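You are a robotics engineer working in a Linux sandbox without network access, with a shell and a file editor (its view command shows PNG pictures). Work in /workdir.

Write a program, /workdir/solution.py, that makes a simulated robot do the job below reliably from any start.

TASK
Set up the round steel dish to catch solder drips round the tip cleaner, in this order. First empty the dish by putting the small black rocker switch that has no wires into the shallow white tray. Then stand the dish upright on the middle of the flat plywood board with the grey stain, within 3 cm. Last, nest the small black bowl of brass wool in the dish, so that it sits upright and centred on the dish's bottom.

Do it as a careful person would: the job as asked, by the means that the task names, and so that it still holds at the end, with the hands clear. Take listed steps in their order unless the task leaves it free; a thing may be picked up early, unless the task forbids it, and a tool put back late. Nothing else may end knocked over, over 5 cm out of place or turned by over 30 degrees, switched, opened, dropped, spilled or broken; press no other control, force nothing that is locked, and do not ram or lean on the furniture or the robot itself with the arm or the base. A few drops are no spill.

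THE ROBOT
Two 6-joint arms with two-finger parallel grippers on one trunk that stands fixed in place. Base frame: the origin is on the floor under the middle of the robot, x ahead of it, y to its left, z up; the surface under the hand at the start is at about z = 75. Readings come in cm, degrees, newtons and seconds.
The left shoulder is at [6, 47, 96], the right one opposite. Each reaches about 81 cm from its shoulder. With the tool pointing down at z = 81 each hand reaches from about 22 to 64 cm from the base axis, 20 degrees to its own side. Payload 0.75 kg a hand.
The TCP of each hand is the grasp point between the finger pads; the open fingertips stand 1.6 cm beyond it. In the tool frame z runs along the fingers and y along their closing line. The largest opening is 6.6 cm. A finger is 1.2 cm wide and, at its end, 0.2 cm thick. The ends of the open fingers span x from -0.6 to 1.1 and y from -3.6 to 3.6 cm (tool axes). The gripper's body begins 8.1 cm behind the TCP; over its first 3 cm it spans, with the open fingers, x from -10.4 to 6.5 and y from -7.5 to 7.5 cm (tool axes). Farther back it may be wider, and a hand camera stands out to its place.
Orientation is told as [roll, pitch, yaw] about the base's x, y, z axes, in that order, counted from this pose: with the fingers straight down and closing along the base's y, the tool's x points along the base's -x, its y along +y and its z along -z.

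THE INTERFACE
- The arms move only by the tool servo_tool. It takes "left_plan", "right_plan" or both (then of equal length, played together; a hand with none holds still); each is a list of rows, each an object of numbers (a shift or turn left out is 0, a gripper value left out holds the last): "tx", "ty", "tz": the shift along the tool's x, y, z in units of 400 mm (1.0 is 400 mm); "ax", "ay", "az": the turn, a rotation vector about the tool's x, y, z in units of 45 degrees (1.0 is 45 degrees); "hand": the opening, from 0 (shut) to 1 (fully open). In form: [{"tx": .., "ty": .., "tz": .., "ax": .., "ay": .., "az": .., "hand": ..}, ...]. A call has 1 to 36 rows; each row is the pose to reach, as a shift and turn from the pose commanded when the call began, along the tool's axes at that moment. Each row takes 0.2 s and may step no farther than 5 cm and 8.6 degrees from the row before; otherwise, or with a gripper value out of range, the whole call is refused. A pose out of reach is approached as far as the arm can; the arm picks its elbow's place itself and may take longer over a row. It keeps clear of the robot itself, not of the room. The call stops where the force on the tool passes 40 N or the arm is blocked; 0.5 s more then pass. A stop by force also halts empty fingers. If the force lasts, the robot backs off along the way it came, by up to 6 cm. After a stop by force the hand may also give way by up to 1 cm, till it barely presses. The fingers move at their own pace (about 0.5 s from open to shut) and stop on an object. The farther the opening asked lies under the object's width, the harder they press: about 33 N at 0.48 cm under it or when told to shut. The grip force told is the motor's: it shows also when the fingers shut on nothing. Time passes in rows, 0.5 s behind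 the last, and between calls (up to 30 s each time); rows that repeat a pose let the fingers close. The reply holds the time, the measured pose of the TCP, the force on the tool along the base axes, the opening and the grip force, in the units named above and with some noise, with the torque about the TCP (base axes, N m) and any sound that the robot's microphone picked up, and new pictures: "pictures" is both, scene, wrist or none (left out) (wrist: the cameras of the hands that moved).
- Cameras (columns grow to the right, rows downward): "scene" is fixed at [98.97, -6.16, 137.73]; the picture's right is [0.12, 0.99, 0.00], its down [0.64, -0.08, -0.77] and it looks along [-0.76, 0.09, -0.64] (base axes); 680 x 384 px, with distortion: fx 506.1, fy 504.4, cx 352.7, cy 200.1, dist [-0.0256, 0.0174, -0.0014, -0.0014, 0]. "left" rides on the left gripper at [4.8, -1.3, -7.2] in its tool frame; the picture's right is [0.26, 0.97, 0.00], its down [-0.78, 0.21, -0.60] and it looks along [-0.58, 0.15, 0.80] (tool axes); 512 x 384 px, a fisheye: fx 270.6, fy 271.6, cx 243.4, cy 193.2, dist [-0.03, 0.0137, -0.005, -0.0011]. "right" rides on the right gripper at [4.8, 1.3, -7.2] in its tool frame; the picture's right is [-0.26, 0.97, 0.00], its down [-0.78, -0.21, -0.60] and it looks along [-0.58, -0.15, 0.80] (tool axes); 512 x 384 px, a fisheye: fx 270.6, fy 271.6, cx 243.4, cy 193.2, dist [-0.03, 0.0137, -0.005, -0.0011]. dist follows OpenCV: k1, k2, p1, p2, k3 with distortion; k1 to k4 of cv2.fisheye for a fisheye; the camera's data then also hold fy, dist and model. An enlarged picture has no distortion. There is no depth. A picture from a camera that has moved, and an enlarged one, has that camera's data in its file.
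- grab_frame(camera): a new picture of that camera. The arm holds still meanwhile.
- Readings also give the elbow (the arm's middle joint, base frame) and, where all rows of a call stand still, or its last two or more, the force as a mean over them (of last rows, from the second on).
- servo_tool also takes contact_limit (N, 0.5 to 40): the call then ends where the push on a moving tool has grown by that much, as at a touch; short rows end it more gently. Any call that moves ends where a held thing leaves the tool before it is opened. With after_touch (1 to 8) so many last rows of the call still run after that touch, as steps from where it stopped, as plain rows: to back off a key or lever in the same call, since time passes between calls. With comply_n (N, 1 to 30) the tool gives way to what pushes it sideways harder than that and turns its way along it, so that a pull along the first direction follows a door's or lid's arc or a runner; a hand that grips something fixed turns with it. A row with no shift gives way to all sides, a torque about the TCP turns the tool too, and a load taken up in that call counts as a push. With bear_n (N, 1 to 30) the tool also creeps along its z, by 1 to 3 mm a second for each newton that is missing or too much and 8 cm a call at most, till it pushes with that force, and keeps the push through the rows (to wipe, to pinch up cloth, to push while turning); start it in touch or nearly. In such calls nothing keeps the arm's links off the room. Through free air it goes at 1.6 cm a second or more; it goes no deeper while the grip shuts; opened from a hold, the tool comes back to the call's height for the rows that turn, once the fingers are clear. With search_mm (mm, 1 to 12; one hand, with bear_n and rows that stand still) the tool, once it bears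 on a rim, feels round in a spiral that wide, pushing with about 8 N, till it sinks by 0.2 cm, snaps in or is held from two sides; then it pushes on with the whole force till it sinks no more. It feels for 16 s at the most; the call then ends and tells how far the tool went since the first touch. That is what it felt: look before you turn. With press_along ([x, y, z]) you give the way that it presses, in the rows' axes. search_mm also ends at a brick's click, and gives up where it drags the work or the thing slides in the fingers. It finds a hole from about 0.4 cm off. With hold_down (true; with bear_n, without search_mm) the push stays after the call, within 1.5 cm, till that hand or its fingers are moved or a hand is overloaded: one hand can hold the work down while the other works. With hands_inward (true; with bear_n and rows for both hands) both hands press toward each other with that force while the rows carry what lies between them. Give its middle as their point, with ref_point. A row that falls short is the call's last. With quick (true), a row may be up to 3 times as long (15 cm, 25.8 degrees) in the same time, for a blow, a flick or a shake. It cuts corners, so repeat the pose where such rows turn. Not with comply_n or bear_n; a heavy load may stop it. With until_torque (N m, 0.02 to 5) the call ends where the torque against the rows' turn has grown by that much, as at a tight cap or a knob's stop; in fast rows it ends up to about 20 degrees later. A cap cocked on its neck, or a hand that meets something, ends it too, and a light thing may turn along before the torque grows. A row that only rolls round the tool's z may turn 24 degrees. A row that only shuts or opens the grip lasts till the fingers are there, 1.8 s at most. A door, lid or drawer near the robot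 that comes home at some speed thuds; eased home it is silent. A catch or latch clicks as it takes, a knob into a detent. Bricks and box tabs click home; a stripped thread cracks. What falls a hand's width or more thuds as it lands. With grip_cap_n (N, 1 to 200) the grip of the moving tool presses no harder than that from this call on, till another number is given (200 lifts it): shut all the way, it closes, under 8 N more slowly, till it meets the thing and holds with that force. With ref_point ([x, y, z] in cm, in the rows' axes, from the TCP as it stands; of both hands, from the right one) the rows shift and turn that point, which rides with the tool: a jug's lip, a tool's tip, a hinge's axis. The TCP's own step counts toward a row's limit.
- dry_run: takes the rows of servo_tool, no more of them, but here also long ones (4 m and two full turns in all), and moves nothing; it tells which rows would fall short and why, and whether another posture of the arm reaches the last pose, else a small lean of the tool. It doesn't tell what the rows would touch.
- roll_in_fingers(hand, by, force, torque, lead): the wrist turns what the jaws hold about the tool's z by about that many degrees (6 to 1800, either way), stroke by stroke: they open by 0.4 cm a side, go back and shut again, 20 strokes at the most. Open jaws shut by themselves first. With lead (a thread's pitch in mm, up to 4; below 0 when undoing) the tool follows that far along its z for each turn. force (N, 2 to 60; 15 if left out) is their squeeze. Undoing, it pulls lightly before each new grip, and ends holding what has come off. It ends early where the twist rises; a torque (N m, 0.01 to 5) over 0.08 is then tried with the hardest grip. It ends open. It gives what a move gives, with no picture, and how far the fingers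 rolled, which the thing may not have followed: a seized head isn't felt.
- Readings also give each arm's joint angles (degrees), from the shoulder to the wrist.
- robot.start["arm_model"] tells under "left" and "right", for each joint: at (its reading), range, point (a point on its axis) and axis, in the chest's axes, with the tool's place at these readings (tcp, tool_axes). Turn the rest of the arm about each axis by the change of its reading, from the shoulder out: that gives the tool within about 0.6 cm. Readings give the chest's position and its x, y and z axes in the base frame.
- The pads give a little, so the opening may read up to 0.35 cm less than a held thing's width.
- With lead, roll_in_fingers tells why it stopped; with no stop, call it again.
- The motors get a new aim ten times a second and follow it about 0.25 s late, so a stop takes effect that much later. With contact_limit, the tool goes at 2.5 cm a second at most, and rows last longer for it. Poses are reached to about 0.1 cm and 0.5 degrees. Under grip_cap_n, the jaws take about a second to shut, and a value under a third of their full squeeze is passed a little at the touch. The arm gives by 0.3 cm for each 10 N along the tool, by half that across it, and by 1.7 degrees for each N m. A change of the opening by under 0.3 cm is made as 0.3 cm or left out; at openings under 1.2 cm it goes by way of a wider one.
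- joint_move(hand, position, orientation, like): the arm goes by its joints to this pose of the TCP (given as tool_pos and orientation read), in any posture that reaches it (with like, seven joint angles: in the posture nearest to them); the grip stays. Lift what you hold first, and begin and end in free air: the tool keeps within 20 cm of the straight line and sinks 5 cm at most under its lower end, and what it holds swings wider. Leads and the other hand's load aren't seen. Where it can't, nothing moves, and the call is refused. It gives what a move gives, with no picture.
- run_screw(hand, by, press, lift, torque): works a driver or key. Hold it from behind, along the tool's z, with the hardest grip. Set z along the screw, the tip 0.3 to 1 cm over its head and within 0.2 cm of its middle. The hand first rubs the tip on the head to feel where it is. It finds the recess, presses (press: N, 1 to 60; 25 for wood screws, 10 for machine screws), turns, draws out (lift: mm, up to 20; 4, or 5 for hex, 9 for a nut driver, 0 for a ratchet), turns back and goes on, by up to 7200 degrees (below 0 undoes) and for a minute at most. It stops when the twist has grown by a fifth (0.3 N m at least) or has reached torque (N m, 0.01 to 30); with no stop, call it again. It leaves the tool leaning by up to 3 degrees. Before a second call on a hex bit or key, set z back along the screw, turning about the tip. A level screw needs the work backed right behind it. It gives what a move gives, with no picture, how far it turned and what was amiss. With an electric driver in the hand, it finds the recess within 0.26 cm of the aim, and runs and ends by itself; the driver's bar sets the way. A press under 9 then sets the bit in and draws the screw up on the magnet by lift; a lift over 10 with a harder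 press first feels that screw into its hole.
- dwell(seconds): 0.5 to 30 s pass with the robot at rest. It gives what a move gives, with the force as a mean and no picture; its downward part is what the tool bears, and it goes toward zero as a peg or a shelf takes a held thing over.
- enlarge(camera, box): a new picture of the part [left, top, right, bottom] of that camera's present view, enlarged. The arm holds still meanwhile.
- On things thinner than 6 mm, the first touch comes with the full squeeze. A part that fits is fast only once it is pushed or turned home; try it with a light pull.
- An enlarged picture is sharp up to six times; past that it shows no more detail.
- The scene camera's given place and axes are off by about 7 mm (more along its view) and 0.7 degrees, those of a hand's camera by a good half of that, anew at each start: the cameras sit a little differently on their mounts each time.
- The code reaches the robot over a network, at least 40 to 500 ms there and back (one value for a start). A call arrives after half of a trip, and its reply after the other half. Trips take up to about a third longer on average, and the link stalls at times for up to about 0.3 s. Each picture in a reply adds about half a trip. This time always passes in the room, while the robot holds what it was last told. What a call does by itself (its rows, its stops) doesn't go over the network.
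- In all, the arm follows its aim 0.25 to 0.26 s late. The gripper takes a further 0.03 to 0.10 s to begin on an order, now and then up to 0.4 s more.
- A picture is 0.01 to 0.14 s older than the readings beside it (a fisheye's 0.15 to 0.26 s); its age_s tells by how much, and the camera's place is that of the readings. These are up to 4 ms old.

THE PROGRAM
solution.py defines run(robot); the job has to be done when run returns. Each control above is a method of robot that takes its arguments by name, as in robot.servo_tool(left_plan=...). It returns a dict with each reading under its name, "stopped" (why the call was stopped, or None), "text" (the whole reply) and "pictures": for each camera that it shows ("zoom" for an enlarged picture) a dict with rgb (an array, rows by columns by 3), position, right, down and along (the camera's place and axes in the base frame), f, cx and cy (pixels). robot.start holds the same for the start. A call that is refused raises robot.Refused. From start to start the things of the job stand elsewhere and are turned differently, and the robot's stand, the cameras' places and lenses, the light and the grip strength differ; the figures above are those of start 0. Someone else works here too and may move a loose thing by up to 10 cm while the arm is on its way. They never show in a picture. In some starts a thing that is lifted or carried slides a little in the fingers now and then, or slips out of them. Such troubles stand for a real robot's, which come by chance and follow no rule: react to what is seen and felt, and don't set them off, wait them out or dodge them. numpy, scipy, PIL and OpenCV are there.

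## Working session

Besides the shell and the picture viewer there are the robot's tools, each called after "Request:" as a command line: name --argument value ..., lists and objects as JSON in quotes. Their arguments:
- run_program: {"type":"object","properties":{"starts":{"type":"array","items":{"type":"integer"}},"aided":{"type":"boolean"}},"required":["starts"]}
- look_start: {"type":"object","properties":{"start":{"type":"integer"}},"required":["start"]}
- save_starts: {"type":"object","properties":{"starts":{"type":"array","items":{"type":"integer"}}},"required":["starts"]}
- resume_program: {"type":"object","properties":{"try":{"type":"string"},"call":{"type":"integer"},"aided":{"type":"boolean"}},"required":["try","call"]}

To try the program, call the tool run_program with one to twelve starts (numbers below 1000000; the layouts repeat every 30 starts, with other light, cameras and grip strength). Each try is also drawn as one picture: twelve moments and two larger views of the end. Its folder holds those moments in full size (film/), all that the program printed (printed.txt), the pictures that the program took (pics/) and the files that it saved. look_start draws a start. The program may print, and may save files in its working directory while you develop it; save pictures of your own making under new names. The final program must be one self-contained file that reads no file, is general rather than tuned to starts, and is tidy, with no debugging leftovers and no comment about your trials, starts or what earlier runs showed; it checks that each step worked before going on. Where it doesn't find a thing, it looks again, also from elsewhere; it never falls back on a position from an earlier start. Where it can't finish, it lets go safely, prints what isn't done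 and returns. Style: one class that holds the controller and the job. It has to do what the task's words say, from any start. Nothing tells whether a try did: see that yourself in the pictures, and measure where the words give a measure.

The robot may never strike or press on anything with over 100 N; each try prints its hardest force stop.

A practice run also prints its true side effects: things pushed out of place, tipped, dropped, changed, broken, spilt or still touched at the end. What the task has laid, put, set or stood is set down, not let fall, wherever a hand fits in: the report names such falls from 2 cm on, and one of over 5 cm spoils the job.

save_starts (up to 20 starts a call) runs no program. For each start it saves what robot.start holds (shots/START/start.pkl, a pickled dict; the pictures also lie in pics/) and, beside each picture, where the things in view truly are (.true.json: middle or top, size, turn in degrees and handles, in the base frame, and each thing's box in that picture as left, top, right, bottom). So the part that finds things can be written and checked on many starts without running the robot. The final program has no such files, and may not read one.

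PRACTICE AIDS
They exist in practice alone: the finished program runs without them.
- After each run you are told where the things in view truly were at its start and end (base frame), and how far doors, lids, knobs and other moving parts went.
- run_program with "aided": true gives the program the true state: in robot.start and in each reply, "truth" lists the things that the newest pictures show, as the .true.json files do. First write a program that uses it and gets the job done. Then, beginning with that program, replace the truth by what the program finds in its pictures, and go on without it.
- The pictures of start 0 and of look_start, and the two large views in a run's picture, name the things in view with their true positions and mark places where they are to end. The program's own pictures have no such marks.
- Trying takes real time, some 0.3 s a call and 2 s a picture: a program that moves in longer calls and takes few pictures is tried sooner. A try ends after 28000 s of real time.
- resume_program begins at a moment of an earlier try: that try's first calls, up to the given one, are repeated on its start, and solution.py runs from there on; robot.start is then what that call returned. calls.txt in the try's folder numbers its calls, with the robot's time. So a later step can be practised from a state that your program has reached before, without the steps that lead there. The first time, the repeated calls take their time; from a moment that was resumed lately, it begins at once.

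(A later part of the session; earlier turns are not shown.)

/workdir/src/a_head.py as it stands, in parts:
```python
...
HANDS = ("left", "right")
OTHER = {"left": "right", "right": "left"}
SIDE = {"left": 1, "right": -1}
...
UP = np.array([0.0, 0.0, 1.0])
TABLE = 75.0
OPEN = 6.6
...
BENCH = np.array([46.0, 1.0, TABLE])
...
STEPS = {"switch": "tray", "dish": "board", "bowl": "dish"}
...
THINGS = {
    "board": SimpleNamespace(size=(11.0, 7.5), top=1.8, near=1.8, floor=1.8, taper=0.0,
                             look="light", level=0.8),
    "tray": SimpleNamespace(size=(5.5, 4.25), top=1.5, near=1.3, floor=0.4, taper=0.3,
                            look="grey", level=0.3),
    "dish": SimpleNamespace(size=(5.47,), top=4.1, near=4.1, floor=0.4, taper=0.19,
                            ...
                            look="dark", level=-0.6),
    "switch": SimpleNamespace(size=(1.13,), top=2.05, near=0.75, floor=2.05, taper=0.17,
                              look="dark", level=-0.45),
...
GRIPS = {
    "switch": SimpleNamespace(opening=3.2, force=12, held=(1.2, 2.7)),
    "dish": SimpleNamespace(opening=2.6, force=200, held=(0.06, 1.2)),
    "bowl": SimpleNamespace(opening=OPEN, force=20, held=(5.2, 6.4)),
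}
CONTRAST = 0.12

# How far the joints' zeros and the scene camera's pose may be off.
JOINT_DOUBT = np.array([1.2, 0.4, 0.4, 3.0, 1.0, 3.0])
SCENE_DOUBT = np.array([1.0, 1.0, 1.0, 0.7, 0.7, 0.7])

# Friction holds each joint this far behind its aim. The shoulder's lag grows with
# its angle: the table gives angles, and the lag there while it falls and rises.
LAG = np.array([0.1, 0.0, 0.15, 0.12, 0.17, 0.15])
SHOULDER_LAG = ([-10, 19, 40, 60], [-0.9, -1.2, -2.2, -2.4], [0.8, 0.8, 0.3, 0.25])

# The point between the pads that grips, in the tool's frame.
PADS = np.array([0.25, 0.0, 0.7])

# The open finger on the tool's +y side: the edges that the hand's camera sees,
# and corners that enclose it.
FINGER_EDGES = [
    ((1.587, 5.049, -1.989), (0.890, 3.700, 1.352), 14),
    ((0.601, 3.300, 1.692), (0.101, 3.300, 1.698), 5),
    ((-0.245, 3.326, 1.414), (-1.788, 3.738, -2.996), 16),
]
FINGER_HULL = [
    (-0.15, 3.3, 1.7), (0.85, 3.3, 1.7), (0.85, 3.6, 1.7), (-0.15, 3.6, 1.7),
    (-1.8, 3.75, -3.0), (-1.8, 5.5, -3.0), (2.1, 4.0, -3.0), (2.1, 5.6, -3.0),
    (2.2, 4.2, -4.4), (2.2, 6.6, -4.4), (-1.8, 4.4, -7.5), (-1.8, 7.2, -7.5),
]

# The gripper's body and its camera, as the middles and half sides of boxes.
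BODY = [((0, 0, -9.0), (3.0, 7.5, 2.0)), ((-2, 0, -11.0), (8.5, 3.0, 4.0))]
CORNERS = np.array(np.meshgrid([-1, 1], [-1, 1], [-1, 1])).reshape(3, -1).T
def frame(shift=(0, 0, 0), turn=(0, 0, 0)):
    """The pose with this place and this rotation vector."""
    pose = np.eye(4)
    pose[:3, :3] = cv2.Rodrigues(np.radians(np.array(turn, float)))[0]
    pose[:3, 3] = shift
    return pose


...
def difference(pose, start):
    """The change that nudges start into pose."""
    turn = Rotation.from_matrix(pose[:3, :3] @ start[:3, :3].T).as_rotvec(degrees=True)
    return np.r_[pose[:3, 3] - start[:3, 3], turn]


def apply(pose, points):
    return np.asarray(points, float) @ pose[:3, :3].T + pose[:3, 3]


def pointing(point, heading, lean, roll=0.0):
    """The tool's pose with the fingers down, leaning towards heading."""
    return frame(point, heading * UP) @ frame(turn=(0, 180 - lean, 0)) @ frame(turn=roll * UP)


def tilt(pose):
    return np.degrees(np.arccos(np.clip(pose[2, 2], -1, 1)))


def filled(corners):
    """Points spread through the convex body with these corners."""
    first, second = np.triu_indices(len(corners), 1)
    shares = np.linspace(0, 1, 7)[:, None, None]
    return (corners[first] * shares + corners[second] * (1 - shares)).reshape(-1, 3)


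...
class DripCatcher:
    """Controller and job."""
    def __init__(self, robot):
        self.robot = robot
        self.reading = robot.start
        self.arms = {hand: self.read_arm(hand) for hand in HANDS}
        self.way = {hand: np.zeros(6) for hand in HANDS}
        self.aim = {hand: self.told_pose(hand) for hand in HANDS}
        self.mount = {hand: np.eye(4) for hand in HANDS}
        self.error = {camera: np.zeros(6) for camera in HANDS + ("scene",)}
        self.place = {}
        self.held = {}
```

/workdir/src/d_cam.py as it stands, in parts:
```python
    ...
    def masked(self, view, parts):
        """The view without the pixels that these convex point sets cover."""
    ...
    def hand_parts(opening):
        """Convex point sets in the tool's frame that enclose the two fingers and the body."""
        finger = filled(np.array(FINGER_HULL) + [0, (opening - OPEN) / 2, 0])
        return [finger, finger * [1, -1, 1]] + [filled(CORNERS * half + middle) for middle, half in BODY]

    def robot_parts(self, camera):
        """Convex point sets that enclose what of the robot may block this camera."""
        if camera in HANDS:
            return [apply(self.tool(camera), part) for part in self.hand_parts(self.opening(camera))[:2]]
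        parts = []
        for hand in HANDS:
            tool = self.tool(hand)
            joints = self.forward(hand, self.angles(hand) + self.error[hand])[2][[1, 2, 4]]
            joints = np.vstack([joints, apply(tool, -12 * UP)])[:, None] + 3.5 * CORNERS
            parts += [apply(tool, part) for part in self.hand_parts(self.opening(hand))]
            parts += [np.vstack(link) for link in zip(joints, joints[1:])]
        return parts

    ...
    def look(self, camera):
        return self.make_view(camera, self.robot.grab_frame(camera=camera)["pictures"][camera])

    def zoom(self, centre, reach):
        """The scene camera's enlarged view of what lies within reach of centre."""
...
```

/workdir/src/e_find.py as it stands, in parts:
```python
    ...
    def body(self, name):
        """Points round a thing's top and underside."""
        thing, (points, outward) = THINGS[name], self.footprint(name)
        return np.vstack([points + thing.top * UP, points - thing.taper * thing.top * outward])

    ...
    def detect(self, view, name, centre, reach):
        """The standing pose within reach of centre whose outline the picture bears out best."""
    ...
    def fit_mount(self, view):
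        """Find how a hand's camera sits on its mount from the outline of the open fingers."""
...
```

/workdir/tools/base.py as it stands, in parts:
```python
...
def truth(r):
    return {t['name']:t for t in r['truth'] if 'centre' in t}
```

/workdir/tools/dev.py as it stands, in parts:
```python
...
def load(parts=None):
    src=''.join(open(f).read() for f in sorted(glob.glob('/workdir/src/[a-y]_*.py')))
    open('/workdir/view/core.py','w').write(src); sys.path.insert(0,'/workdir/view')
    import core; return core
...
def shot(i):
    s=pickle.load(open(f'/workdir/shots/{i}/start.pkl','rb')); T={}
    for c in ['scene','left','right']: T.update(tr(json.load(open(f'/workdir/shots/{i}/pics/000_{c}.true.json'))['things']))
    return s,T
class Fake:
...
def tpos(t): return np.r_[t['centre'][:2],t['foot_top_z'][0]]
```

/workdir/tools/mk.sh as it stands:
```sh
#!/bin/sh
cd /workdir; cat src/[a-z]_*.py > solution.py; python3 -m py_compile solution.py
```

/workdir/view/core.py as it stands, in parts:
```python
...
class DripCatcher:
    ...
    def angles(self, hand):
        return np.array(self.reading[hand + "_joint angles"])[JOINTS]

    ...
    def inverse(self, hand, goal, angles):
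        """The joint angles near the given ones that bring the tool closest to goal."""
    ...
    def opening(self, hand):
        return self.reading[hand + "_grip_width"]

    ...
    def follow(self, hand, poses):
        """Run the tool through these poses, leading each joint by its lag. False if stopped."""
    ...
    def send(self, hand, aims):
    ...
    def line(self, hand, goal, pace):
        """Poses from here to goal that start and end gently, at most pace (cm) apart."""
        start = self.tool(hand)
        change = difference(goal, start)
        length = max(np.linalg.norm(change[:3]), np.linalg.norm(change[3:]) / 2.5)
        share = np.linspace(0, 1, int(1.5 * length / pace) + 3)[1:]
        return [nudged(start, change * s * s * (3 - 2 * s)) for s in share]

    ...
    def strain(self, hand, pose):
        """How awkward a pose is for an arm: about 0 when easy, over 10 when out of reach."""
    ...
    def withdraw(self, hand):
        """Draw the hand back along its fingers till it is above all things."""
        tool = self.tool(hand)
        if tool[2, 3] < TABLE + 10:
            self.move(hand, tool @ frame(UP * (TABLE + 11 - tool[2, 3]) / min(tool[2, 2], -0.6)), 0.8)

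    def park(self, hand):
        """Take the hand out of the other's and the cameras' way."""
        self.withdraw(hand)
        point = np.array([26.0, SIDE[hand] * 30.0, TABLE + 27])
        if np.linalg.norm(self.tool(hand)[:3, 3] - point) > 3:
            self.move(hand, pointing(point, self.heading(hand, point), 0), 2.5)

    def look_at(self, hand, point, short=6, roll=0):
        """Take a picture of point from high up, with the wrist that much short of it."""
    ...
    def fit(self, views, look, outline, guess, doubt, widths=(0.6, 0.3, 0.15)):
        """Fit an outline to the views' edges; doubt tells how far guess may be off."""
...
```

```bash
cd /workdir; cat > src/f_bench.py <<'EOF'
    # ------------------------------------------------------------ the bench

    def outside(self, name, points):
        """How far these points lie outside a thing's outline, and how far above its top."""
        thing, local = THINGS[name], apply(np.linalg.inv(self.place[name]), points)
        flat = np.abs(local[..., :2]) if len(thing.size) == 2 else np.hypot(local[..., :1], local[..., 1:2])
        return (flat - thing.size).max(axis=-1), local[..., 2] - thing.top

    def bearers(self, name, point, margin=0.0):
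        """The things that would be under or round a thing set down at point."""
        larger = list(THINGS)[:list(THINGS).index(name)]
        return [other for other in larger if other in self.place and self.outside(other, point)[0] < margin]

    def standing(self, name, point):
        """The pose of a thing set down upright at point."""
        floors = [self.place[other][2, 3] + THINGS[other].floor for other in self.bearers(name, point)]
        return frame([point[0], point[1], max(floors, default=TABLE)])

    def middle(self, name):
        return apply(self.place[name], 0.6 * THINGS[name].top * UP)

    def in_way(self, name):
        """The things that stay behind when this one is lifted."""
        return [other for other in self.place
                if other != name and not (name == "dish" and name in self.bearers(other, self.middle(other)))]

    def gap(self, name, points):
        """The least room between these points and the walls of the other things."""
        gaps = []
        for other in self.in_way(name):
            thing, (aside, above) = THINGS[other], self.outside(other, points)
            if thing.floor < thing.top:
                aside = np.abs(aside + 0.1 - thing.taper * np.minimum(above, 0)) - 0.1
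            gaps.append(np.maximum(aside, above).min())
        return min(gaps)

    def rise(self, name, points):
        """How far these points have to rise to pass clear over the table and the other things."""
        rise = TABLE + 2.4 - points[:, 2].min()
        for other in self.in_way(name):
            aside, above = self.outside(other, points)
            rise = np.max(1.1 - above[aside < 1.2], initial=rise)
        return rise

    def free_place(self, name, near):
        """The standing pose closest to near on a clear stretch of the table."""
        points = np.stack(np.meshgrid(np.arange(36, 56), np.arange(-20, 21), TABLE), axis=-1).reshape(-1, 3)
        room = np.min([self.outside(other, points)[0] for other in self.in_way(name)], axis=0)
        cost = np.linalg.norm(points - near, axis=1) + 20 * np.maximum(THINGS[name].size[0] + 3 - room, 0)
        return self.standing(name, points[cost.argmin()])

    def search(self, view, name, centre, reach, doubt):
        """The best fit of a thing within reach of centre in one view, or None."""
        score, pose = self.detect(view, name, self.standing(name, centre)[:3, 3], reach)
        if score < 0.4:
            return None
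        sight = view.pose[:3, 3] - apply(pose, THINGS[name].top * UP)
        pose[:3, 3] += sight * (self.standing(name, pose[:3, 3])[2, 3] - pose[2, 3]) / sight[2]
        found = self.fit_thing([view], name, pose, doubt)
        if found.support < 0.9 and name == "switch":
            lying = [pose @ frame(UP, yaw * UP) @ frame(turn=(0, 82, 0)) @ frame(-1.3 * UP)
                     for yaw in range(0, 360, 45)]
            fits = [self.fit_thing([view], name, guess, (1, 1, 0.3, 5, 5, 25)) for guess in lying]
            found = max([found] + fits, key=lambda fit: fit.support - 0.05 * (fit is not found))
        elif found.support < 0.7 and name in GRIPS:
            tilted = self.fit_thing([view], name, pose, (2, 2, 1, 15, 15, 10), (1.2, 0.6, 0.3, 0.15))
            found = tilted if tilted.support > found.support + 0.15 else found
        return found if found.support > 0.62 and found.seen > 0.42 else None

    def see(self, view, name, reach=12.0):
        """Note a thing's place from one view: True if found, False if gone, None if hidden."""
        view = self.masked(view, [apply(self.tool(hand) @ np.linalg.inv(grasp), self.body(held))
                                  for hand, (held, grasp) in self.held.items()])
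        last = self.place.get(name, frame(BENCH))
        close = np.linalg.norm(view.pose[:3, 3] - last[:3, 3]) < 30
        height = 0.5 if close and name in ("dish", "bowl") else 0.02
        there = self.fit_thing([view], name, last, (0.5, 0.5, height, 0.05, 0.05, 3))
        found = there if there.support > 0.7 and there.seen > 0.28 else None
        for radius in (min(reach, 4.0), reach):
            found = found or self.search(view, name, last[:3, 3], radius, (2, 2, height, 0.05, 0.05, 10))
        if not found:
            return False if there.seen > 0.28 and there.support < 0.4 else None
        moved = np.linalg.norm(found.pose[:3, 3] - last[:3, 3]) > 1.2 or abs(tilt(found.pose) - tilt(last)) > 8
        if moved:
            self.done -= {step for step, target in STEPS.items() if name in (step, target)}
        if moved or close or name not in self.place:
            self.place[name] = found.pose
        return True

    def find(self, name):
        """Look for a thing near its last place, then from elsewhere and all over the bench."""
        last = self.place.get(name, frame(BENCH))[:3, 3]
        if self.see(self.zoom(last, 13 + THINGS[name].size[0]), name):
            return
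        for centre, reach in ((last, 12.0), (BENCH, 40.0)):
            for hand in HANDS:
                self.park(hand)
            if self.see(self.zoom(centre, reach + 3), name, reach):
                return
            for hand in sorted(HANDS, key=lambda hand: -SIDE[hand] * centre[1]):
                if self.see(self.look_at(hand, centre), name, reach):
                    return
        raise RuntimeError(f"I can't find the {name}")

    def get_bearings(self):
        """Find the things, and calibrate the cameras and the arms on them."""
        sightings = []

        def record(view, reach, doubt):
            for name in ("board", "tray", "dish", "bowl"):
                known = name in self.place
                centre = self.place[name][:3, 3] if known else BENCH
                found = self.search(view, name, centre, reach if known else 32, doubt)
                if found and not known:
                    yaw = difference(found.pose, np.eye(4))[5]
                    self.place[name] = self.standing(name, found.pose[:3, 3]) @ frame(turn=yaw * UP)
                if found:
                    sightings.append((self.place[name], found.traces[0]))

        for hand in HANDS:
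            self.grip(hand, OPEN)
            self.park(hand)
        record(self.zoom(BENCH, 36), 32, (2, 2, 0.3, 1, 1, 10))
        for hand in HANDS:
            for name, short, roll in STATIONS[hand]:
                view = self.look_at(hand, self.place.get(name, frame(BENCH))[:3, 3], short, roll)
                self.fit_mount(view)
                record(view, 6, (2, 2, 2, 4, 4, 10))
        if not sightings:
            raise RuntimeError("I can't see the things on the bench")
        self.calibrate(sightings)
        self.park("right")
        for name in ("board", "tray", "dish", "bowl"):
            if name not in self.place:
                self.find(name)
        self.place["switch"] = self.standing("switch", self.place["dish"][:3, 3])

EOF
cat > src/g_job.py <<'EOF'
    # ------------------------------------------------------ picking, placing

    @staticmethod
    def grasps(name):
        """Ways to hold a thing, each as its cost and the tool's pose in the thing's frame."""
        for lean in range(0, 49, 4):
            if name == "dish":
                for side in (90, -90):
                    wall = frame([5.2, 0, 2.9], (0, 11, 0))
                    yield (lean / 20) ** 2, wall @ pointing((0, 0, 0), side, lean) @ frame(-PADS)
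            else:
                tips = 0.45 if name == "switch" else 0.8
                height = tips + np.cos(np.radians(lean)) + 0.6 * np.sin(np.radians(lean))
                yield (lean / 22) ** 2, pointing(height * UP, 0, lean) @ frame(-PADS)

    def stance(self, name):
        """The frame that a thing is grasped in: the switch is taken from above even if it lies."""
        return self.standing(name, self.middle(name)) if name == "switch" else self.place[name]

    def best_pose(self, hand, name, stance, grasp, across=UP):
        """The least cost and the tool's pose for this grasp, turned round the thing's axis."""
        points, best = np.vstack(self.hand_parts(GRIPS[name].opening)), (np.inf, None)
        poses = [stance @ frame(turn=yaw * UP) @ grasp for yaw in range(0, 360, 12)]
        costs = [self.strain(hand, pose) + 30 * (pose[:2, 1] @ across[:2]) ** 2 for pose in poses]
        for index in np.argsort(costs):
            if costs[index] < best[0]:
                room = self.gap(name, apply(poses[index], points))
                cost = costs[index] + 12 * np.clip(0.5 - room, 0, 1.5) ** 2 / 0.5
                best = min(best, (cost, poses[index]), key=lambda option: option[0])
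        return best

    def destination(self, hand, name, grasp, halfway):
        """The cost and the tool's pose for the thing's goal, or for halfway if that is out of reach."""
        goal = self.standing(name, self.place[STEPS[name]][:3, 3])
        best = self.best_pose(hand, name, goal, grasp)
        if best[0] > DETOUR and np.linalg.norm((halfway - self.place[name])[:2, 3]) > 5:
            cost, pose = self.best_pose(hand, name, halfway, grasp)
            best = min(best, (cost + DETOUR, pose), key=lambda option: option[0])
        return best

    def plan(self, name):
        """The hand and the grasp that suit both the thing's place and its goal best."""
        stance, halfway, options = self.stance(name), self.free_place(name, BETWEEN), []
        across = self.place[name][:3, 2] if name == "switch" else UP
        for hand in HANDS:
            for cost, grasp in self.grasps(name):
                taking, pose = self.best_pose(hand, name, stance, grasp, across)
                if taking < HOPELESS:
                    cost += taking + self.destination(hand, name, grasp, halfway)[0]
                    options.append((cost, hand, np.linalg.inv(stance) @ pose))
        cost, hand, grasp = min(options, key=lambda option: option[0], default=(np.inf, None, None))
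        if cost > 2 * HOPELESS:
            raise RuntimeError(f"neither hand can take the {name} to the {STEPS[name]}")
        return hand, grasp

    def check(self, hand, name):
        """Look at a thing from the hand, and note if it is where it belongs. False if not seen."""
        view, target = self.look(hand), STEPS[name]
        for other in self.bearers(name, self.middle(name), 2.0):
            self.see(view, other, 4.0)
        if not self.see(view, name):
            return False
        if name == "switch":
            placed = self.outside(target, self.middle(name))[0] < -0.9
        else:
            off = np.linalg.norm((self.place[name] - self.place[target])[:2, 3])
            placed = off < CENTRED[name] and tilt(self.place[name]) < 6
        if placed:
            self.done.add(name)
        return True

    def pick(self, name):
        """Close in on a thing, looking at each stage, and grip it. Returns the hand if it holds."""
        hand, grasp = self.plan(name)
        self.park(OTHER[hand])
        self.withdraw(hand)
        for back in (10, 4.5, 2.5, 0):
            stance = self.stance(name)
            goal = stance @ grasp @ frame(-back * UP)
            arrived = self.move(hand, goal, 2.5 if back > 5 else 0.5)
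            arrived = arrived and (back > 5 or self.trim(hand, goal, 0.3 if back else 0.2))
            seen = self.check(hand, name)
            shift = np.linalg.norm(difference(self.stance(name), stance)[:5] * [1, 1, 1, 0.1, 0.1])
            if not arrived or not seen or name in self.done or shift > (2.0 if back > 3 else 0.5):
                self.withdraw(hand)
                return None
            if back > 5:
                self.grip(hand, GRIPS[name].opening)
        self.held[hand] = name, np.linalg.inv(self.stance(name)) @ self.tool(hand)
        self.grip(hand, 0, GRIPS[name].force)
        return hand if self.holds(hand) else None

    def holds(self, hand):
        """Whether the fingers still hold their thing; if not, they let go and draw back."""
        name, grasp = self.held[hand]
        low, high = GRIPS[name].held
        if low < self.opening(hand) < high:
            return True
        self.place[name] = self.standing(name, (self.tool(hand) @ np.linalg.inv(grasp))[:3, 3])
        self.release(hand)
        return False

    def measure_hold(self, hand, view):
        """Find how the held dish or bowl now sits in the fingers."""
        name, grasp = self.held[hand]
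        tool, best = self.tool(hand), None
        if name == "switch":
            return
        for slide, turn in ((0, 0), (0.8, 0), (0, 15), (0, -15), (0.8, 25), (0.8, -25)):
            guess = tool @ frame(PADS + slide * UP, (0, turn, 0)) @ frame(-PADS) @ np.linalg.inv(grasp)
            found = self.fit_thing([view], name, guess, (1, 1, 1, 10, 10, 10), (1.0, 0.5, 0.3, 0.15))
            if best is None or found.support > best.support + 0.1:
                best = found
            if best.support > 0.7:
                break
        if best.support > 0.5:
            self.held[hand] = name, np.linalg.inv(best.pose) @ tool

    def carry(self, hand, goal):
        """Take the held thing to above goal, low but clear of all. False if it is lost."""
        name, grasp = self.held[hand]
        points = np.vstack(self.hand_parts(self.opening(hand)) + [apply(np.linalg.inv(grasp), self.body(name))])
        poses = np.array(self.line(hand, goal, 1.2))
        needed = np.array([pose[2, 3] + self.rise(name, apply(pose, points)) for pose in poses])
        apart = np.linalg.norm(poses[:, None, :2, 3] - poses[:, :2, 3], axis=2)
        poses[:, 2, 3] = (needed - np.maximum(apart - 1.5, 0)).max(axis=1)
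        if poses[0, 2, 3] > self.tool(hand)[2, 3] + 0.4:
            self.move(hand, poses[0], 0.6)
        if self.holds(hand):
            self.follow(hand, poses)
        return hand in self.held and self.holds(hand)

    def touch_down(self, hand, goal):
        """Lower the held thing till it bears. False if it is stopped well above goal."""
        self.move(hand, frame(0.9 * UP) @ goal, 0.5)
        top, aim = self.tool(hand)[2, 3], self.aim[hand]
        if top > goal[2, 3] + 2.0:
            return False
        for depth in np.arange(0.3, 4.0, 0.3):
            self.send(hand, [frame(-depth * UP) @ aim] * 2)
            height = self.tool(hand)[2, 3]
            pressed, high = depth - (top - height), height - goal[2, 3]
            if pressed > (0.55 if high < 0.3 else 1.2) or high < -1.2:
                self.send(hand, [frame((pressed - depth - 0.1) * UP) @ aim])
                break
        return high < 1.2

    def release(self, hand):
        name, _ = self.held.pop(hand)
        self.grip(hand, min(GRIPS[name].opening + 0.8, OPEN))
        self.withdraw(hand)
        self.grip(hand, OPEN)

    def put(self, hand, aside=False):
        """Set the held thing down at its goal, or on a free place if that can't be done."""
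        name, grasp = self.held[hand]
        start, target, goal = self.place[name][:3, 3], STEPS[name], self.tool(hand)
        for _ in range(8):
            if not self.carry(hand, goal):
                return
            view = self.look(hand)
            self.measure_hold(hand, view)
            grasp, earlier = self.held[hand][1], list(STEPS)[:list(STEPS).index(name)]
            if not aside and not self.see(view, target, 4.0):
                centre = self.place[target][:3, 3]
                aside = self.see(self.zoom(centre, 13 + THINGS[target].size[0]), target) is False
            aside = aside or not self.done.issuperset(earlier)
            if aside:
                goal = self.best_pose(hand, name, self.free_place(name, start), grasp)[1]
            else:
                goal = self.destination(hand, name, grasp, self.free_place(name, BETWEEN))[1]
            tool = self.tool(hand)
            if np.linalg.norm(difference(goal, tool) * [1, 1, 0, 0.2, 0.2, 0.05]) > 1.5:
                continue
            self.trim(hand, frame((tool - goal)[2, 3] * UP) @ goal, 0.6)
            if self.holds(hand) and self.touch_down(hand, goal):
                break
            if hand not in self.held:
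                return
        else:
            raise RuntimeError(f"I can't set the {name} down")
        self.place[name] = self.standing(name, (self.tool(hand) @ np.linalg.inv(grasp))[:3, 3])
        self.release(hand)
        self.check(hand, name)

    # -------------------------------------------------------------- the job

    def work(self):
        self.get_bearings()
        for _ in range(20):
            name = next((name for name in STEPS if name not in self.done), None)
            if name is None:
                for hand in HANDS:
                    self.park(hand)
                for name in THINGS:
                    self.find(name)
                if self.done == set(STEPS):
                    return
            else:
                self.find(STEPS[name])
                self.find(name)
                hand = self.pick(name)
                if hand:
                    self.put(hand)
        raise RuntimeError("too many tries")

    def run(self):
        try:
            self.work()
        except (RuntimeError, self.robot.Refused) as trouble:
            print("Stopped:", trouble)
            for hand in list(self.held):
                self.put(hand, aside=True)
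        for hand in HANDS:
            self.park(hand)
        for name, target in STEPS.items():
            print(f"{name} to {target}:", "done" if name in self.done else "NOT done")
EOF
rm src/f_job.py
python3 - <<'EOF'
s=open('src/a_head.py').read()
s=s.replace('''CONTRAST = 0.12
''','''CONTRAST = 0.12

# How far off centre the dish and the bowl may stand.
CENTRED = {"dish": 1.8, "bowl": 0.55}

# A place that both hands reach, the cost of setting a thing down there on its
# way, and the cost from which on a pose can't be taken.
BETWEEN = np.array([41.0, 0.0, TABLE])
DETOUR = 6.0
HOPELESS = 16.0

# What each hand looks at to calibrate, how far short of it, and with what roll.
STATIONS = {
    "left": [("tray", 6, 0), ("board", 26, -35), ("dish", 6, 35), ("dish", 30, 0), ("bowl", 6, -20)],
    "right": [("board", 22, 0), ("bowl", 6, 35), ("dish", 32, -35), ("dish", 6, 0), ("board", 6, 20)],
}
''')
s=s.replace('''        self.held = {}
''','''        self.held = {}
        self.done = set()
''')
s=s.replace("size=(1.13,), top=2.05, near=0.75, floor=2.05, taper=0.17","size=(1.16,), top=2.0, near=0.7, floor=2.0, taper=0.18")
open('src/a_head.py','w').write(s)
EOF
cat > src/z_dev.py <<'EOF'


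import pickle as _pk, time as _tm, sys as _sys
np.set_printoptions(linewidth=220, suppress=True, precision=2)
_NAMES={'steel dish':'dish','sleeve tray':'tray','plywood offcut':'board','brass wool tip cleaner':'bowl','spare rocker switch':'switch'}
def _truth(r): return {_NAMES[t['name']]:t for t in r.get('truth',[]) or [] if 'centre' in t and t['name'] in _NAMES}
class Dev(DripCatcher):
    def __init__(s, robot):
        s.log=[]; s.truth={}; s.calls=0; me=s
        class Spy:
            start=robot.start; Refused=robot.Refused
            def __getattr__(_, name):
                def call(**k):
                    r=getattr(robot,name)(**k); me.calls+=1; T=_truth(r)
                    if r.get('pictures'):
                        for n,t in T.items():
                            o=me.truth.get(n)
                            if o and n not in [a for a,b in me.held.values()] and np.linalg.norm(np.subtract(o['centre'],t['centre']))>.25: print('   ## truth',n,o['centre'],'->',t['centre'],'tilt',t['tilt'])
                        me.truth.update(T); f=_sys._getframe(); tag=[]
                        while f: tag.append(f.f_code.co_name); f=f.f_back
                        tag=' '.join(t for t in tag[::-1] if t in ('get_bearings','pick','put','check','find'))
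                        cam=k['camera']; pic=dict(list(r['pictures'].values())[0]); pic['rgb']=cv2.imencode('.png',pic['rgb'])[1]
                        me.log.append(dict(tag=tag,call=me.calls,cam=cam,pic=pic,reading={a:b for a,b in me.reading.items() if a not in('pictures','truth','arm_model')},truth=T,error={a:b.copy() for a,b in me.error.items()},mount={a:b.copy() for a,b in me.mount.items()},place={a:b.copy() for a,b in me.place.items()},held=dict(me.held)))
                    if r.get('stopped'): print('   !! [%d] stopped'%me.calls,r['stopped'])
                    if 'sound' in r.get('text','').lower() or 'heard' in r.get('text','').lower(): print('   !! [%d]'%me.calls,[l for l in r['text'].split('\n') if 'sound' in l.lower() or 'heard' in l.lower()])
                    return r
                return call
        super().__init__(Spy()); s.truth=_truth(robot.start)
    def p(s,*a): print('  [%d|%d]'%(s.calls,len(s.log)-1),*a)
    def st(s,hand,goal): return ('err',difference(s.tool(hand),goal),'q',s.angles(hand).round(),'F',s.reading[hand+'_ft_force'],'w',s.opening(hand))
    def off(s,name,pose):
        t=s.truth.get(name)
        return '' if t is None else 'off %s true tilt %d'%(apply(pose,UP*t['size'][2]/2)-t['centre'],t['tilt'])
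    def move(s,hand,goal,pace=2.0):
        r=super().move(hand,goal,pace); s.p('move',hand,goal[:3,3],'lean %.0f'%np.degrees(np.arccos(-goal[2,2])),*s.st(hand,goal)); return r
    def trim(s,hand,goal,depth=0.2):
        n=s.calls; r=super().trim(hand,goal,depth); s.p('trim',r,s.calls-n,*s.st(hand,goal)); return r
    def carry(s,hand,goal):
        r=super().carry(hand,goal); s.p('carry',r,goal[:3,3],*s.st(hand,goal)); return r
    def touch_down(s,hand,goal):
        n=s.calls; r=super().touch_down(hand,goal); s.p('touch',r,s.calls-n,*s.st(hand,goal)); return r
    def grip(s,hand,width,force=200):
        super().grip(hand,width,force); s.p('grip',hand,width,force,'->',s.opening(hand),s.reading[hand+'_grasp_force'])
    def calibrate(s,S):
        t=_tm.time(); o=super().calibrate(S); s.p('calib',s.error,'n',len(S),'med %.2f'%(3*np.median(np.abs(o.fun))),'%.1fs'%(_tm.time()-t))
        for n,P in s.place.items(): s.p('  ',n,s.off(n,P))
        return o
    def plan(s,name):
        t=_tm.time(); hand,grasp=super().plan(name); pose=s.stance(name)@grasp
        s.p('PLAN',name,hand,'lean %.0f'%np.degrees(np.arccos(-pose[2,2])),'strain %.1f gap %.2f'%(s.strain(hand,pose),s.gap(name,apply(pose,np.vstack(s.hand_parts(GRIPS[name].opening))))),'%.1fs'%(_tm.time()-t)); return hand,grasp
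    def fit_thing(s,views,name,*a,**k):
        f=super().fit_thing(views,name,*a,**k); s.fits=getattr(s,'fits',[])+[f]; return f
    def fs(s): return ' '.join('%.2f/%.2f'%(f.support,f.seen) for f in s.fits)
    def see(s,view,name,*a,**k):
        s.fits=[]; r=super().see(view,name,*a,**k); f=max(s.fits,key=lambda f:f.support)
        s.p('see',view.camera,name,r,s.fs(),*((f.pose[:3,3],'tilt %.0f'%tilt(f.pose),s.off(name,f.pose)) if r else ())); return r
    def measure_hold(s,hand,view):
        s.fits=[]; name,g0=s.held[hand]; super().measure_hold(hand,view); P=s.tool(hand)@np.linalg.inv(s.held[hand][1])
        s.p('hold',name,s.fs(),'slid',difference(np.linalg.inv(s.held[hand][1]),np.linalg.inv(g0)),'tilt %.1f'%tilt(P),s.off(name,P))
    def check(s,hand,name):
        r=super().check(hand,name)
        if name in s.done: s.p('DONE',name,(s.place[name]-s.place[STEPS[name]])[:3,3])
        return r
def run(robot):
    d=Dev(robot)
    try: d.run()
    finally:
        _pk.dump((robot.start,d.log),open('log.pkl','wb'))
        T=d.truth
        if len(T)==5: print('TRUE dish-board %.2f bowl-dish %.2f switch-tray %.2f tilts'%tuple(np.linalg.norm(np.subtract(T[a]['centre'],T[b]['centre'])[:2]) for a,b in (('dish','board'),('bowl','dish'),('switch','tray'))),[T[a]['tilt'] for a in ('dish','bowl','switch')],'calls',d.calls,'pics',len(d.log))
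EOF
sh tools/mk.sh; cat > tools/t5.py <<'EOF'
from dev import *
K=load()
for i in range(20):
    s,T=shot(i); c=K.DripCatcher(Fake(s))
    for n,t in T.items(): c.place[n]=K.frame(tpos(t),(t['yaw'] if n in('tray','board') else 0)*K.UP)
    out=[]
    for n in K.STEPS:
        t=time.time(); h,g=c.plan(n); P=c.stance(n)@g; half=c.free_place(n,K.BETWEEN); cost,Q=c.destination(h,n,g,half)
        q=c.inverse(h,P,c.angles(h)); q2=c.inverse(h,Q,c.angles(h)); end=(Q@np.linalg.inv(g))[:3,3]
        relay=np.linalg.norm(end[:2]-c.place[K.STEPS[n]][:2,3])>1
        out.append('%s %s L%2.0f s%.1f gap%.1f q3 %3.0f q5 %2.0f|%.1f q3 %3.0f q5 %2.0f%s %.1fs'%(n[:2],h[0],np.degrees(np.arccos(-P[2,2])),c.strain(h,P),c.gap(n,K.apply(P,np.vstack(c.hand_parts(K.GRIPS[n].opening)))),q[2],q[4],cost,q2[2],q2[4],' RELAY' if relay else '',time.time()-t))
        c.place[n]=c.standing(n,c.place[K.STEPS[n]][:3,3])
    print(i,'  '.join(out))
EOF
cd tools; python3 t5.py
```

```text
0 sw l L16 s0.3 gap0.7 q3  47 q5 57|0.2 q3 125 q5 20 0.2s  di l L12 s0.1 gap7.9 q3  50 q5 64|0.1 q3  49 q5 66 0.3s  bo r L 4 s0.0 gap7.9 q3  52 q5 67|3.9 q3 102 q5 45 0.2s
1 sw l L 8 s0.0 gap0.9 q3  50 q5 64|0.0 q3 124 q5 28 0.2s  di l L11 s0.1 gap0.7 q3  54 q5 67|0.1 q3  49 q5 75 0.3s  bo r L24 s0.0 gap3.2 q3  65 q5 39|6.2 q3  47 q5 48 RELAY 0.2s
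2 sw l L 8 s0.0 gap0.9 q3  50 q5 64|0.0 q3 117 q5 31 0.2s  di l L11 s0.1 gap6.1 q3  54 q5 67|0.1 q3  52 q5 73 0.3s  bo r L20 s0.0 gap3.6 q3  65 q5 43|6.0 q3  53 q5 49 RELAY 0.3s
3 sw r L28 s0.0 gap0.3 q3  51 q5 42|0.0 q3  61 q5 36 0.1s  di r L12 s0.3 gap3.4 q3  49 q5 62|0.1 q3 103 q5 48 0.3s  bo r L 4 s0.1 gap5.4 q3  48 q5 69|3.9 q3 103 q5 45 0.2s
4 sw l L 8 s0.0 gap0.9 q3  50 q5 64|0.0 q3 117 q5 30 0.2s  di l L11 s0.1 gap3.9 q3  54 q5 67|0.1 q3  55 q5 71 0.3s  bo r L24 s0.0 gap5.3 q3  49 q5 47|6.0 q3  64 q5 39 RELAY 0.3s
5 sw r L28 s0.0 gap0.3 q3  51 q5 41|0.0 q3  51 q5 41 0.2s  di l L12 s0.3 gap4.5 q3  49 q5 62|0.1 q3  56 q5 63 0.3s  bo r L 0 s0.0 gap3.7 q3  73 q5 61|2.9 q3  86 q5 56 0.2s
6 sw r L28 s0.0 gap0.3 q3  51 q5 42|0.0 q3  67 q5 33 0.2s  di r L12 s0.3 gap3.4 q3  49 q5 62|0.1 q3  99 q5 48 0.3s  bo r L 0 s0.0 gap8.3 q3  59 q5 67|2.9 q3  93 q5 53 0.2s
7 sw l L16 s0.2 gap0.7 q3  47 q5 57|0.0 q3 116 q5 23 0.1s  di l L12 s0.1 gap6.7 q3  50 q5 64|0.1 q3  51 q5 64 0.3s  bo r L 4 s1.0 gap4.8 q3  45 q5 71|3.9 q3  99 q5 46 0.2s
8 sw l L16 s0.2 gap0.7 q3  47 q5 57|0.0 q3 113 q5 24 0.2s  di l L12 s0.1 gap4.0 q3  50 q5 64|0.1 q3  54 q5 65 0.3s  bo r L16 s0.0 gap4.8 q3  55 q5 53|6.0 q3  51 q5 55 RELAY 0.2s
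9 sw l L28 s0.1 gap0.3 q3  49 q5 43|0.8 q3  85 q5 64 0.1s  di l L14 s0.3 gap4.2 q3  48 q5 60|0.1 q3  50 q5 61 0.2s  bo r L 8 s0.0 gap4.0 q3  51 q5 64|5.4 q3  87 q5 48 0.2s
10 sw l L 8 s0.0 gap0.9 q3  50 q5 64|0.0 q3 136 q5 22 0.1s  di l L11 s0.1 gap5.2 q3  54 q5 67|0.1 q3  56 q5 68 0.2s  bo r L16 s0.0 gap2.9 q3  57 q5 52|6.0 q3  54 q5 53 RELAY 0.3s
11 sw l L28 s0.0 gap0.3 q3  51 q5 42|0.9 q3  93 q5 59 0.2s  di l L14 s0.2 gap6.8 q3  50 q5 59|0.1 q3  50 q5 62 0.3s  bo r L 0 s0.0 gap3.5 q3  85 q5 54|2.9 q3  95 q5 52 0.2s
12 sw l L16 s0.2 gap0.7 q3  47 q5 57|0.0 q3 110 q5 25 0.1s  di l L19 s0.0 gap6.1 q3  62 q5 47|0.1 q3  49 q5 56 0.3s  bo r L12 s0.0 gap1.6 q3  49 q5 60|6.0 q3  63 q5 53 RELAY 0.2s
13 sw l L28 s0.1 gap0.3 q3  49 q5 43|0.9 q3  91 q5 60 0.1s  di l L14 s0.3 gap4.6 q3  48 q5 60|0.1 q3  51 q5 62 0.3s  bo r L24 s0.1 gap3.6 q3  48 q5 47|6.0 q3  55 q5 44 RELAY 0.2s
14 sw l L16 s0.2 gap0.7 q3  47 q5 57|0.3 q3 126 q5 21 0.1s  di l L11 s0.1 gap8.1 q3  52 q5 65|0.1 q3  53 q5 74 0.3s  bo r L 0 s0.0 gap3.1 q3  51 q5 72|2.9 q3  71 q5 64 0.2s
15 sw l L20 s0.0 gap0.7 q3  51 q5 51|0.1 q3 111 q5 20 0.1s  di l L12 s0.1 gap4.0 q3  50 q5 63|0.1 q3  53 q5 67 0.3s  bo r L20 s0.0 gap3.8 q3  51 q5 50|8.2 q3  89 q5 34 0.2s
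16 sw l L 8 s0.0 gap0.9 q3  50 q5 64|0.0 q3 118 q5 30 0.2s  di l L11 s0.1 gap1.6 q3  54 q5 67|0.1 q3  80 q5 63 0.3s  bo r L 8 s0.0 gap4.1 q3  50 q5 64|5.5 q3  48 q5 67 0.3s
17 sw l L 8 s0.0 gap0.9 q3  50 q5 64|0.0 q3 106 q5 36 0.2s  di l L12 s0.1 gap6.0 q3  55 q5 64|0.1 q3  51 q5 64 0.3s  bo r L16 s0.0 gap2.2 q3  58 q5 51|6.0 q3  49 q5 56 RELAY 0.3s
18 sw l L16 s0.2 gap0.7 q3  47 q5 57|0.1 q3 122 q5 20 0.2s  di l L12 s0.1 gap8.6 q3  50 q5 64|0.1 q3  50 q5 64 0.3s  bo r L 4 s0.0 gap5.9 q3  51 q5 68|3.9 q3  92 q5 50 0.3s
19 sw r L16 s0.2 gap0.7 q3  47 q5 57|6.0 q3  62 q5 49 RELAY 0.2s  di r L11 s0.1 gap3.0 q3  52 q5 65|0.1 q3  93 q5 57 0.3s  bo r L 0 s0.0 gap8.4 q3  60 q5 67|2.9 q3  96 q5 52 0.3s
```

```bash
cd /workdir; python3 - <<'EOF'
s=open('src/a_head.py').read()
a=s.index("# The open finger on"); b=s.index("# The gripper's body")
s=s[:a]+'''# The open finger on the tool's +y side: the edges that the hand's camera sees,
# and corners that enclose its blade and its root.
FINGER_EDGES = [
    ((1.587, 5.049, -1.989), (0.890, 3.700, 1.352), 14),
    ((0.601, 3.300, 1.692), (0.101, 3.300, 1.698), 5),
    ((-0.245, 3.326, 1.414), (-1.788, 3.738, -2.996), 16),
]
FINGER_TIP = [(-0.15, 3.3, 1.7), (0.85, 3.3, 1.7), (0.85, 3.55, 1.7), (-0.15, 3.55, 1.7)]
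FINGER_MIDDLE = [(-1.8, 3.75, -3.0), (-1.8, 5.45, -3.0), (2.0, 4.0, -3.0), (1.85, 5.45, -3.0)]
FINGER_ROOT = [(2.2, 4.2, -4.4), (2.2, 6.6, -4.4), (-1.8, 4.4, -7.5), (-1.8, 7.2, -7.5)]

'''+s[b:]
open('src/a_head.py','w').write(s)
s=open('src/d_cam.py').read()
s=s.replace('''        """Convex point sets in the tool's frame that enclose the two fingers and the body."""
        finger = filled(np.array(FINGER_HULL) + [0, (opening - OPEN) / 2, 0])
        return [finger, finger * [1, -1, 1]] + [filled(CORNERS * half + middle) for middle, half in BODY]
''','''        """Convex point sets in the tool's frame: four for the fingers, then the body."""
        fingers = [np.add(FINGER_MIDDLE + end, [0, (opening - OPEN) / 2, 0]) * [1, side, 1]
                   for end in (FINGER_TIP, FINGER_ROOT) for side in (1, -1)]
        return [filled(part) for part in fingers + [CORNERS * half + middle for middle, half in BODY]]
''').replace('self.opening(camera))[:2]]','self.opening(camera))[:4]]')
open('src/d_cam.py','w').write(s)
s=open('src/g_job.py').read()
a=s.index('            else:\n                tips = 0.45'); b=s.index('    def stance')
s=s[:a]+'''                continue
            for tips, cost in [(0.45, 0.0)] if name == "switch" else [(0.9, 0.0), (1.2, 0.4), (1.5, 1.2)]:
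                height = tips + np.cos(np.radians(lean)) + 0.6 * np.sin(np.radians(lean))
                yield (lean / 22) ** 2 + cost, pointing(height * UP, 0, lean) @ frame(-PADS)

'''+s[b:]
s=s.replace("cost = costs[index] + 12 * np.clip(0.5 - room, 0, 1.5) ** 2 / 0.5","cost = costs[index] + 20 * max(0.5 - room, 0) ** 2")
open('src/g_job.py','w').write(s)
EOF
sed -i "s/out.append('%s %s L%2.0f s/out.append('%s %s z%.1f L%2.0f s/; s/(n\[:2\],h\[0\],np.degrees/(n[:2],h[0],g[2,3],np.degrees/" tools/t5.py
sh tools/mk.sh; cd tools; python3 t5.py
```

```text
0 sw l z2.3 L16 s0.3 gap1.0 q3  47 q5 57|0.2 q3 125 q5 20 0.2s  di l z3.6 L12 s0.1 gap7.9 q3  50 q5 64|0.1 q3  49 q5 66 0.3s  bo r z3.0 L 4 s0.0 gap7.9 q3  52 q5 67|0.0 q3 102 q5 46 0.5s
1 sw l z2.3 L 8 s0.0 gap1.3 q3  50 q5 64|0.0 q3 124 q5 28 0.1s  di l z3.6 L11 s0.1 gap0.8 q3  54 q5 67|0.1 q3  49 q5 75 0.3s  bo r z3.1 L16 s0.0 gap3.9 q3  53 q5 55|0.6 q3  77 q5 45 0.6s
2 sw l z2.3 L 8 s0.0 gap1.3 q3  50 q5 64|0.0 q3 117 q5 31 0.2s  di l z3.6 L11 s0.1 gap6.2 q3  54 q5 67|0.1 q3  52 q5 73 0.3s  bo r z3.0 L12 s0.0 gap4.3 q3  52 q5 59|0.1 q3  91 q5 42 0.6s
3 sw r z2.4 L28 s0.0 gap0.4 q3  51 q5 42|0.0 q3  61 q5 36 0.1s  di r z3.6 L12 s0.3 gap3.4 q3  49 q5 62|0.1 q3 103 q5 48 0.3s  bo r z3.0 L 8 s0.0 gap5.3 q3  55 q5 62|0.0 q3 107 q5 39 0.5s
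4 sw l z2.3 L 8 s0.0 gap1.3 q3  50 q5 64|0.0 q3 117 q5 30 0.1s  di l z3.6 L11 s0.1 gap4.1 q3  54 q5 67|0.1 q3  55 q5 71 0.2s  bo r z3.4 L24 s0.0 gap5.3 q3  49 q5 48|0.3 q3 102 q5 24 0.6s
5 sw r z2.4 L28 s0.0 gap0.4 q3  51 q5 41|0.0 q3  51 q5 41 0.1s  di l z3.6 L12 s0.3 gap4.6 q3  49 q5 62|0.1 q3  56 q5 63 0.3s  bo r z2.9 L 0 s0.0 gap4.1 q3  73 q5 61|0.0 q3  86 q5 57 0.5s
6 sw r z2.4 L28 s0.0 gap0.4 q3  51 q5 42|0.0 q3  67 q5 33 0.1s  di r z3.6 L12 s0.3 gap3.6 q3  49 q5 62|0.1 q3  99 q5 48 0.3s  bo r z2.9 L 0 s0.0 gap8.3 q3  59 q5 68|0.0 q3  93 q5 54 0.5s
7 sw l z2.3 L16 s0.2 gap1.0 q3  47 q5 57|0.0 q3 116 q5 23 0.2s  di l z3.6 L12 s0.1 gap6.7 q3  50 q5 64|0.1 q3  51 q5 64 0.3s  bo r z3.0 L 8 s0.0 gap4.8 q3  53 q5 63|0.0 q3 103 q5 41 0.6s
8 sw l z2.3 L16 s0.2 gap1.0 q3  47 q5 57|0.0 q3 113 q5 24 0.2s  di l z3.6 L12 s0.1 gap4.0 q3  50 q5 64|0.1 q3  54 q5 65 0.3s  bo r z3.0 L12 s0.4 gap5.3 q3  47 q5 62|0.1 q3  94 q5 41 0.7s
9 sw l z2.4 L28 s0.1 gap0.4 q3  49 q5 43|0.8 q3  85 q5 64 0.1s  di l z3.6 L14 s0.3 gap4.3 q3  48 q5 60|0.1 q3  50 q5 61 0.3s  bo r z3.0 L 8 s0.0 gap4.2 q3  51 q5 64|0.0 q3  87 q5 48 0.7s
10 sw l z2.3 L 8 s0.0 gap1.3 q3  50 q5 64|0.0 q3 136 q5 22 0.2s  di l z3.6 L11 s0.1 gap5.2 q3  54 q5 67|0.1 q3  56 q5 68 0.3s  bo r z3.0 L12 s0.0 gap3.2 q3  50 q5 60|0.1 q3  95 q5 41 0.9s
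11 sw l z2.4 L28 s0.0 gap0.4 q3  51 q5 42|0.9 q3  93 q5 59 0.2s  di l z3.6 L14 s0.2 gap6.8 q3  50 q5 59|0.1 q3  50 q5 62 0.4s  bo r z2.9 L 0 s0.0 gap3.8 q3  85 q5 55|0.0 q3  95 q5 53 0.6s
12 sw l z2.3 L16 s0.2 gap1.0 q3  47 q5 57|0.0 q3 110 q5 25 0.2s  di l z3.6 L19 s0.0 gap6.1 q3  62 q5 47|0.1 q3  49 q5 56 0.4s  bo r z3.0 L12 s0.0 gap1.8 q3  49 q5 61|0.1 q3 103 q5 37 0.6s
13 sw l z2.4 L28 s0.1 gap0.4 q3  49 q5 43|0.9 q3  91 q5 60 0.1s  di l z3.6 L14 s0.3 gap4.7 q3  48 q5 60|0.1 q3  51 q5 62 0.3s  bo r z3.4 L24 s0.1 gap4.2 q3  48 q5 48|0.3 q3  99 q5 26 0.5s
14 sw l z2.3 L16 s0.2 gap1.0 q3  47 q5 57|0.3 q3 126 q5 21 0.2s  di l z3.6 L11 s0.1 gap8.1 q3  52 q5 65|0.1 q3  53 q5 74 0.3s  bo r z2.9 L 0 s0.0 gap3.3 q3  51 q5 72|0.0 q3  71 q5 64 0.6s
15 sw l z2.3 L20 s0.0 gap0.8 q3  51 q5 51|0.1 q3 111 q5 20 0.1s  di l z3.6 L12 s0.1 gap4.1 q3  50 q5 63|0.1 q3  53 q5 67 0.3s  bo r z3.4 L20 s0.0 gap4.2 q3  51 q5 51|0.0 q3  89 q5 35 0.5s
16 sw l z2.3 L 8 s0.0 gap1.3 q3  50 q5 64|0.0 q3 118 q5 30 0.2s  di l z3.6 L11 s0.1 gap1.7 q3  54 q5 67|0.1 q3  80 q5 63 0.3s  bo r z3.0 L 8 s0.0 gap4.4 q3  50 q5 64|0.2 q3  47 q5 68 0.6s
17 sw l z2.3 L 8 s0.0 gap1.3 q3  50 q5 64|0.0 q3 106 q5 36 0.1s  di l z3.6 L12 s0.1 gap6.1 q3  55 q5 64|0.1 q3  51 q5 64 0.3s  bo r z3.0 L12 s0.0 gap2.5 q3  51 q5 60|0.1 q3 100 q5 38 0.7s
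18 sw l z2.3 L16 s0.2 gap1.0 q3  47 q5 57|0.1 q3 122 q5 20 0.2s  di l z3.6 L12 s0.1 gap8.6 q3  50 q5 64|0.1 q3  50 q5 64 0.3s  bo r z3.0 L 4 s0.0 gap5.9 q3  51 q5 68|0.0 q3  92 q5 50 0.6s
19 sw r z2.3 L16 s0.2 gap1.0 q3  47 q5 57|6.0 q3  62 q5 49 RELAY 0.2s  di r z3.6 L11 s0.1 gap3.1 q3  52 q5 65|0.1 q3  93 q5 57 0.3s  bo r z2.9 L 0 s0.0 gap8.4 q3  60 q5 67|0.0 q3  96 q5 52 0.7s
```

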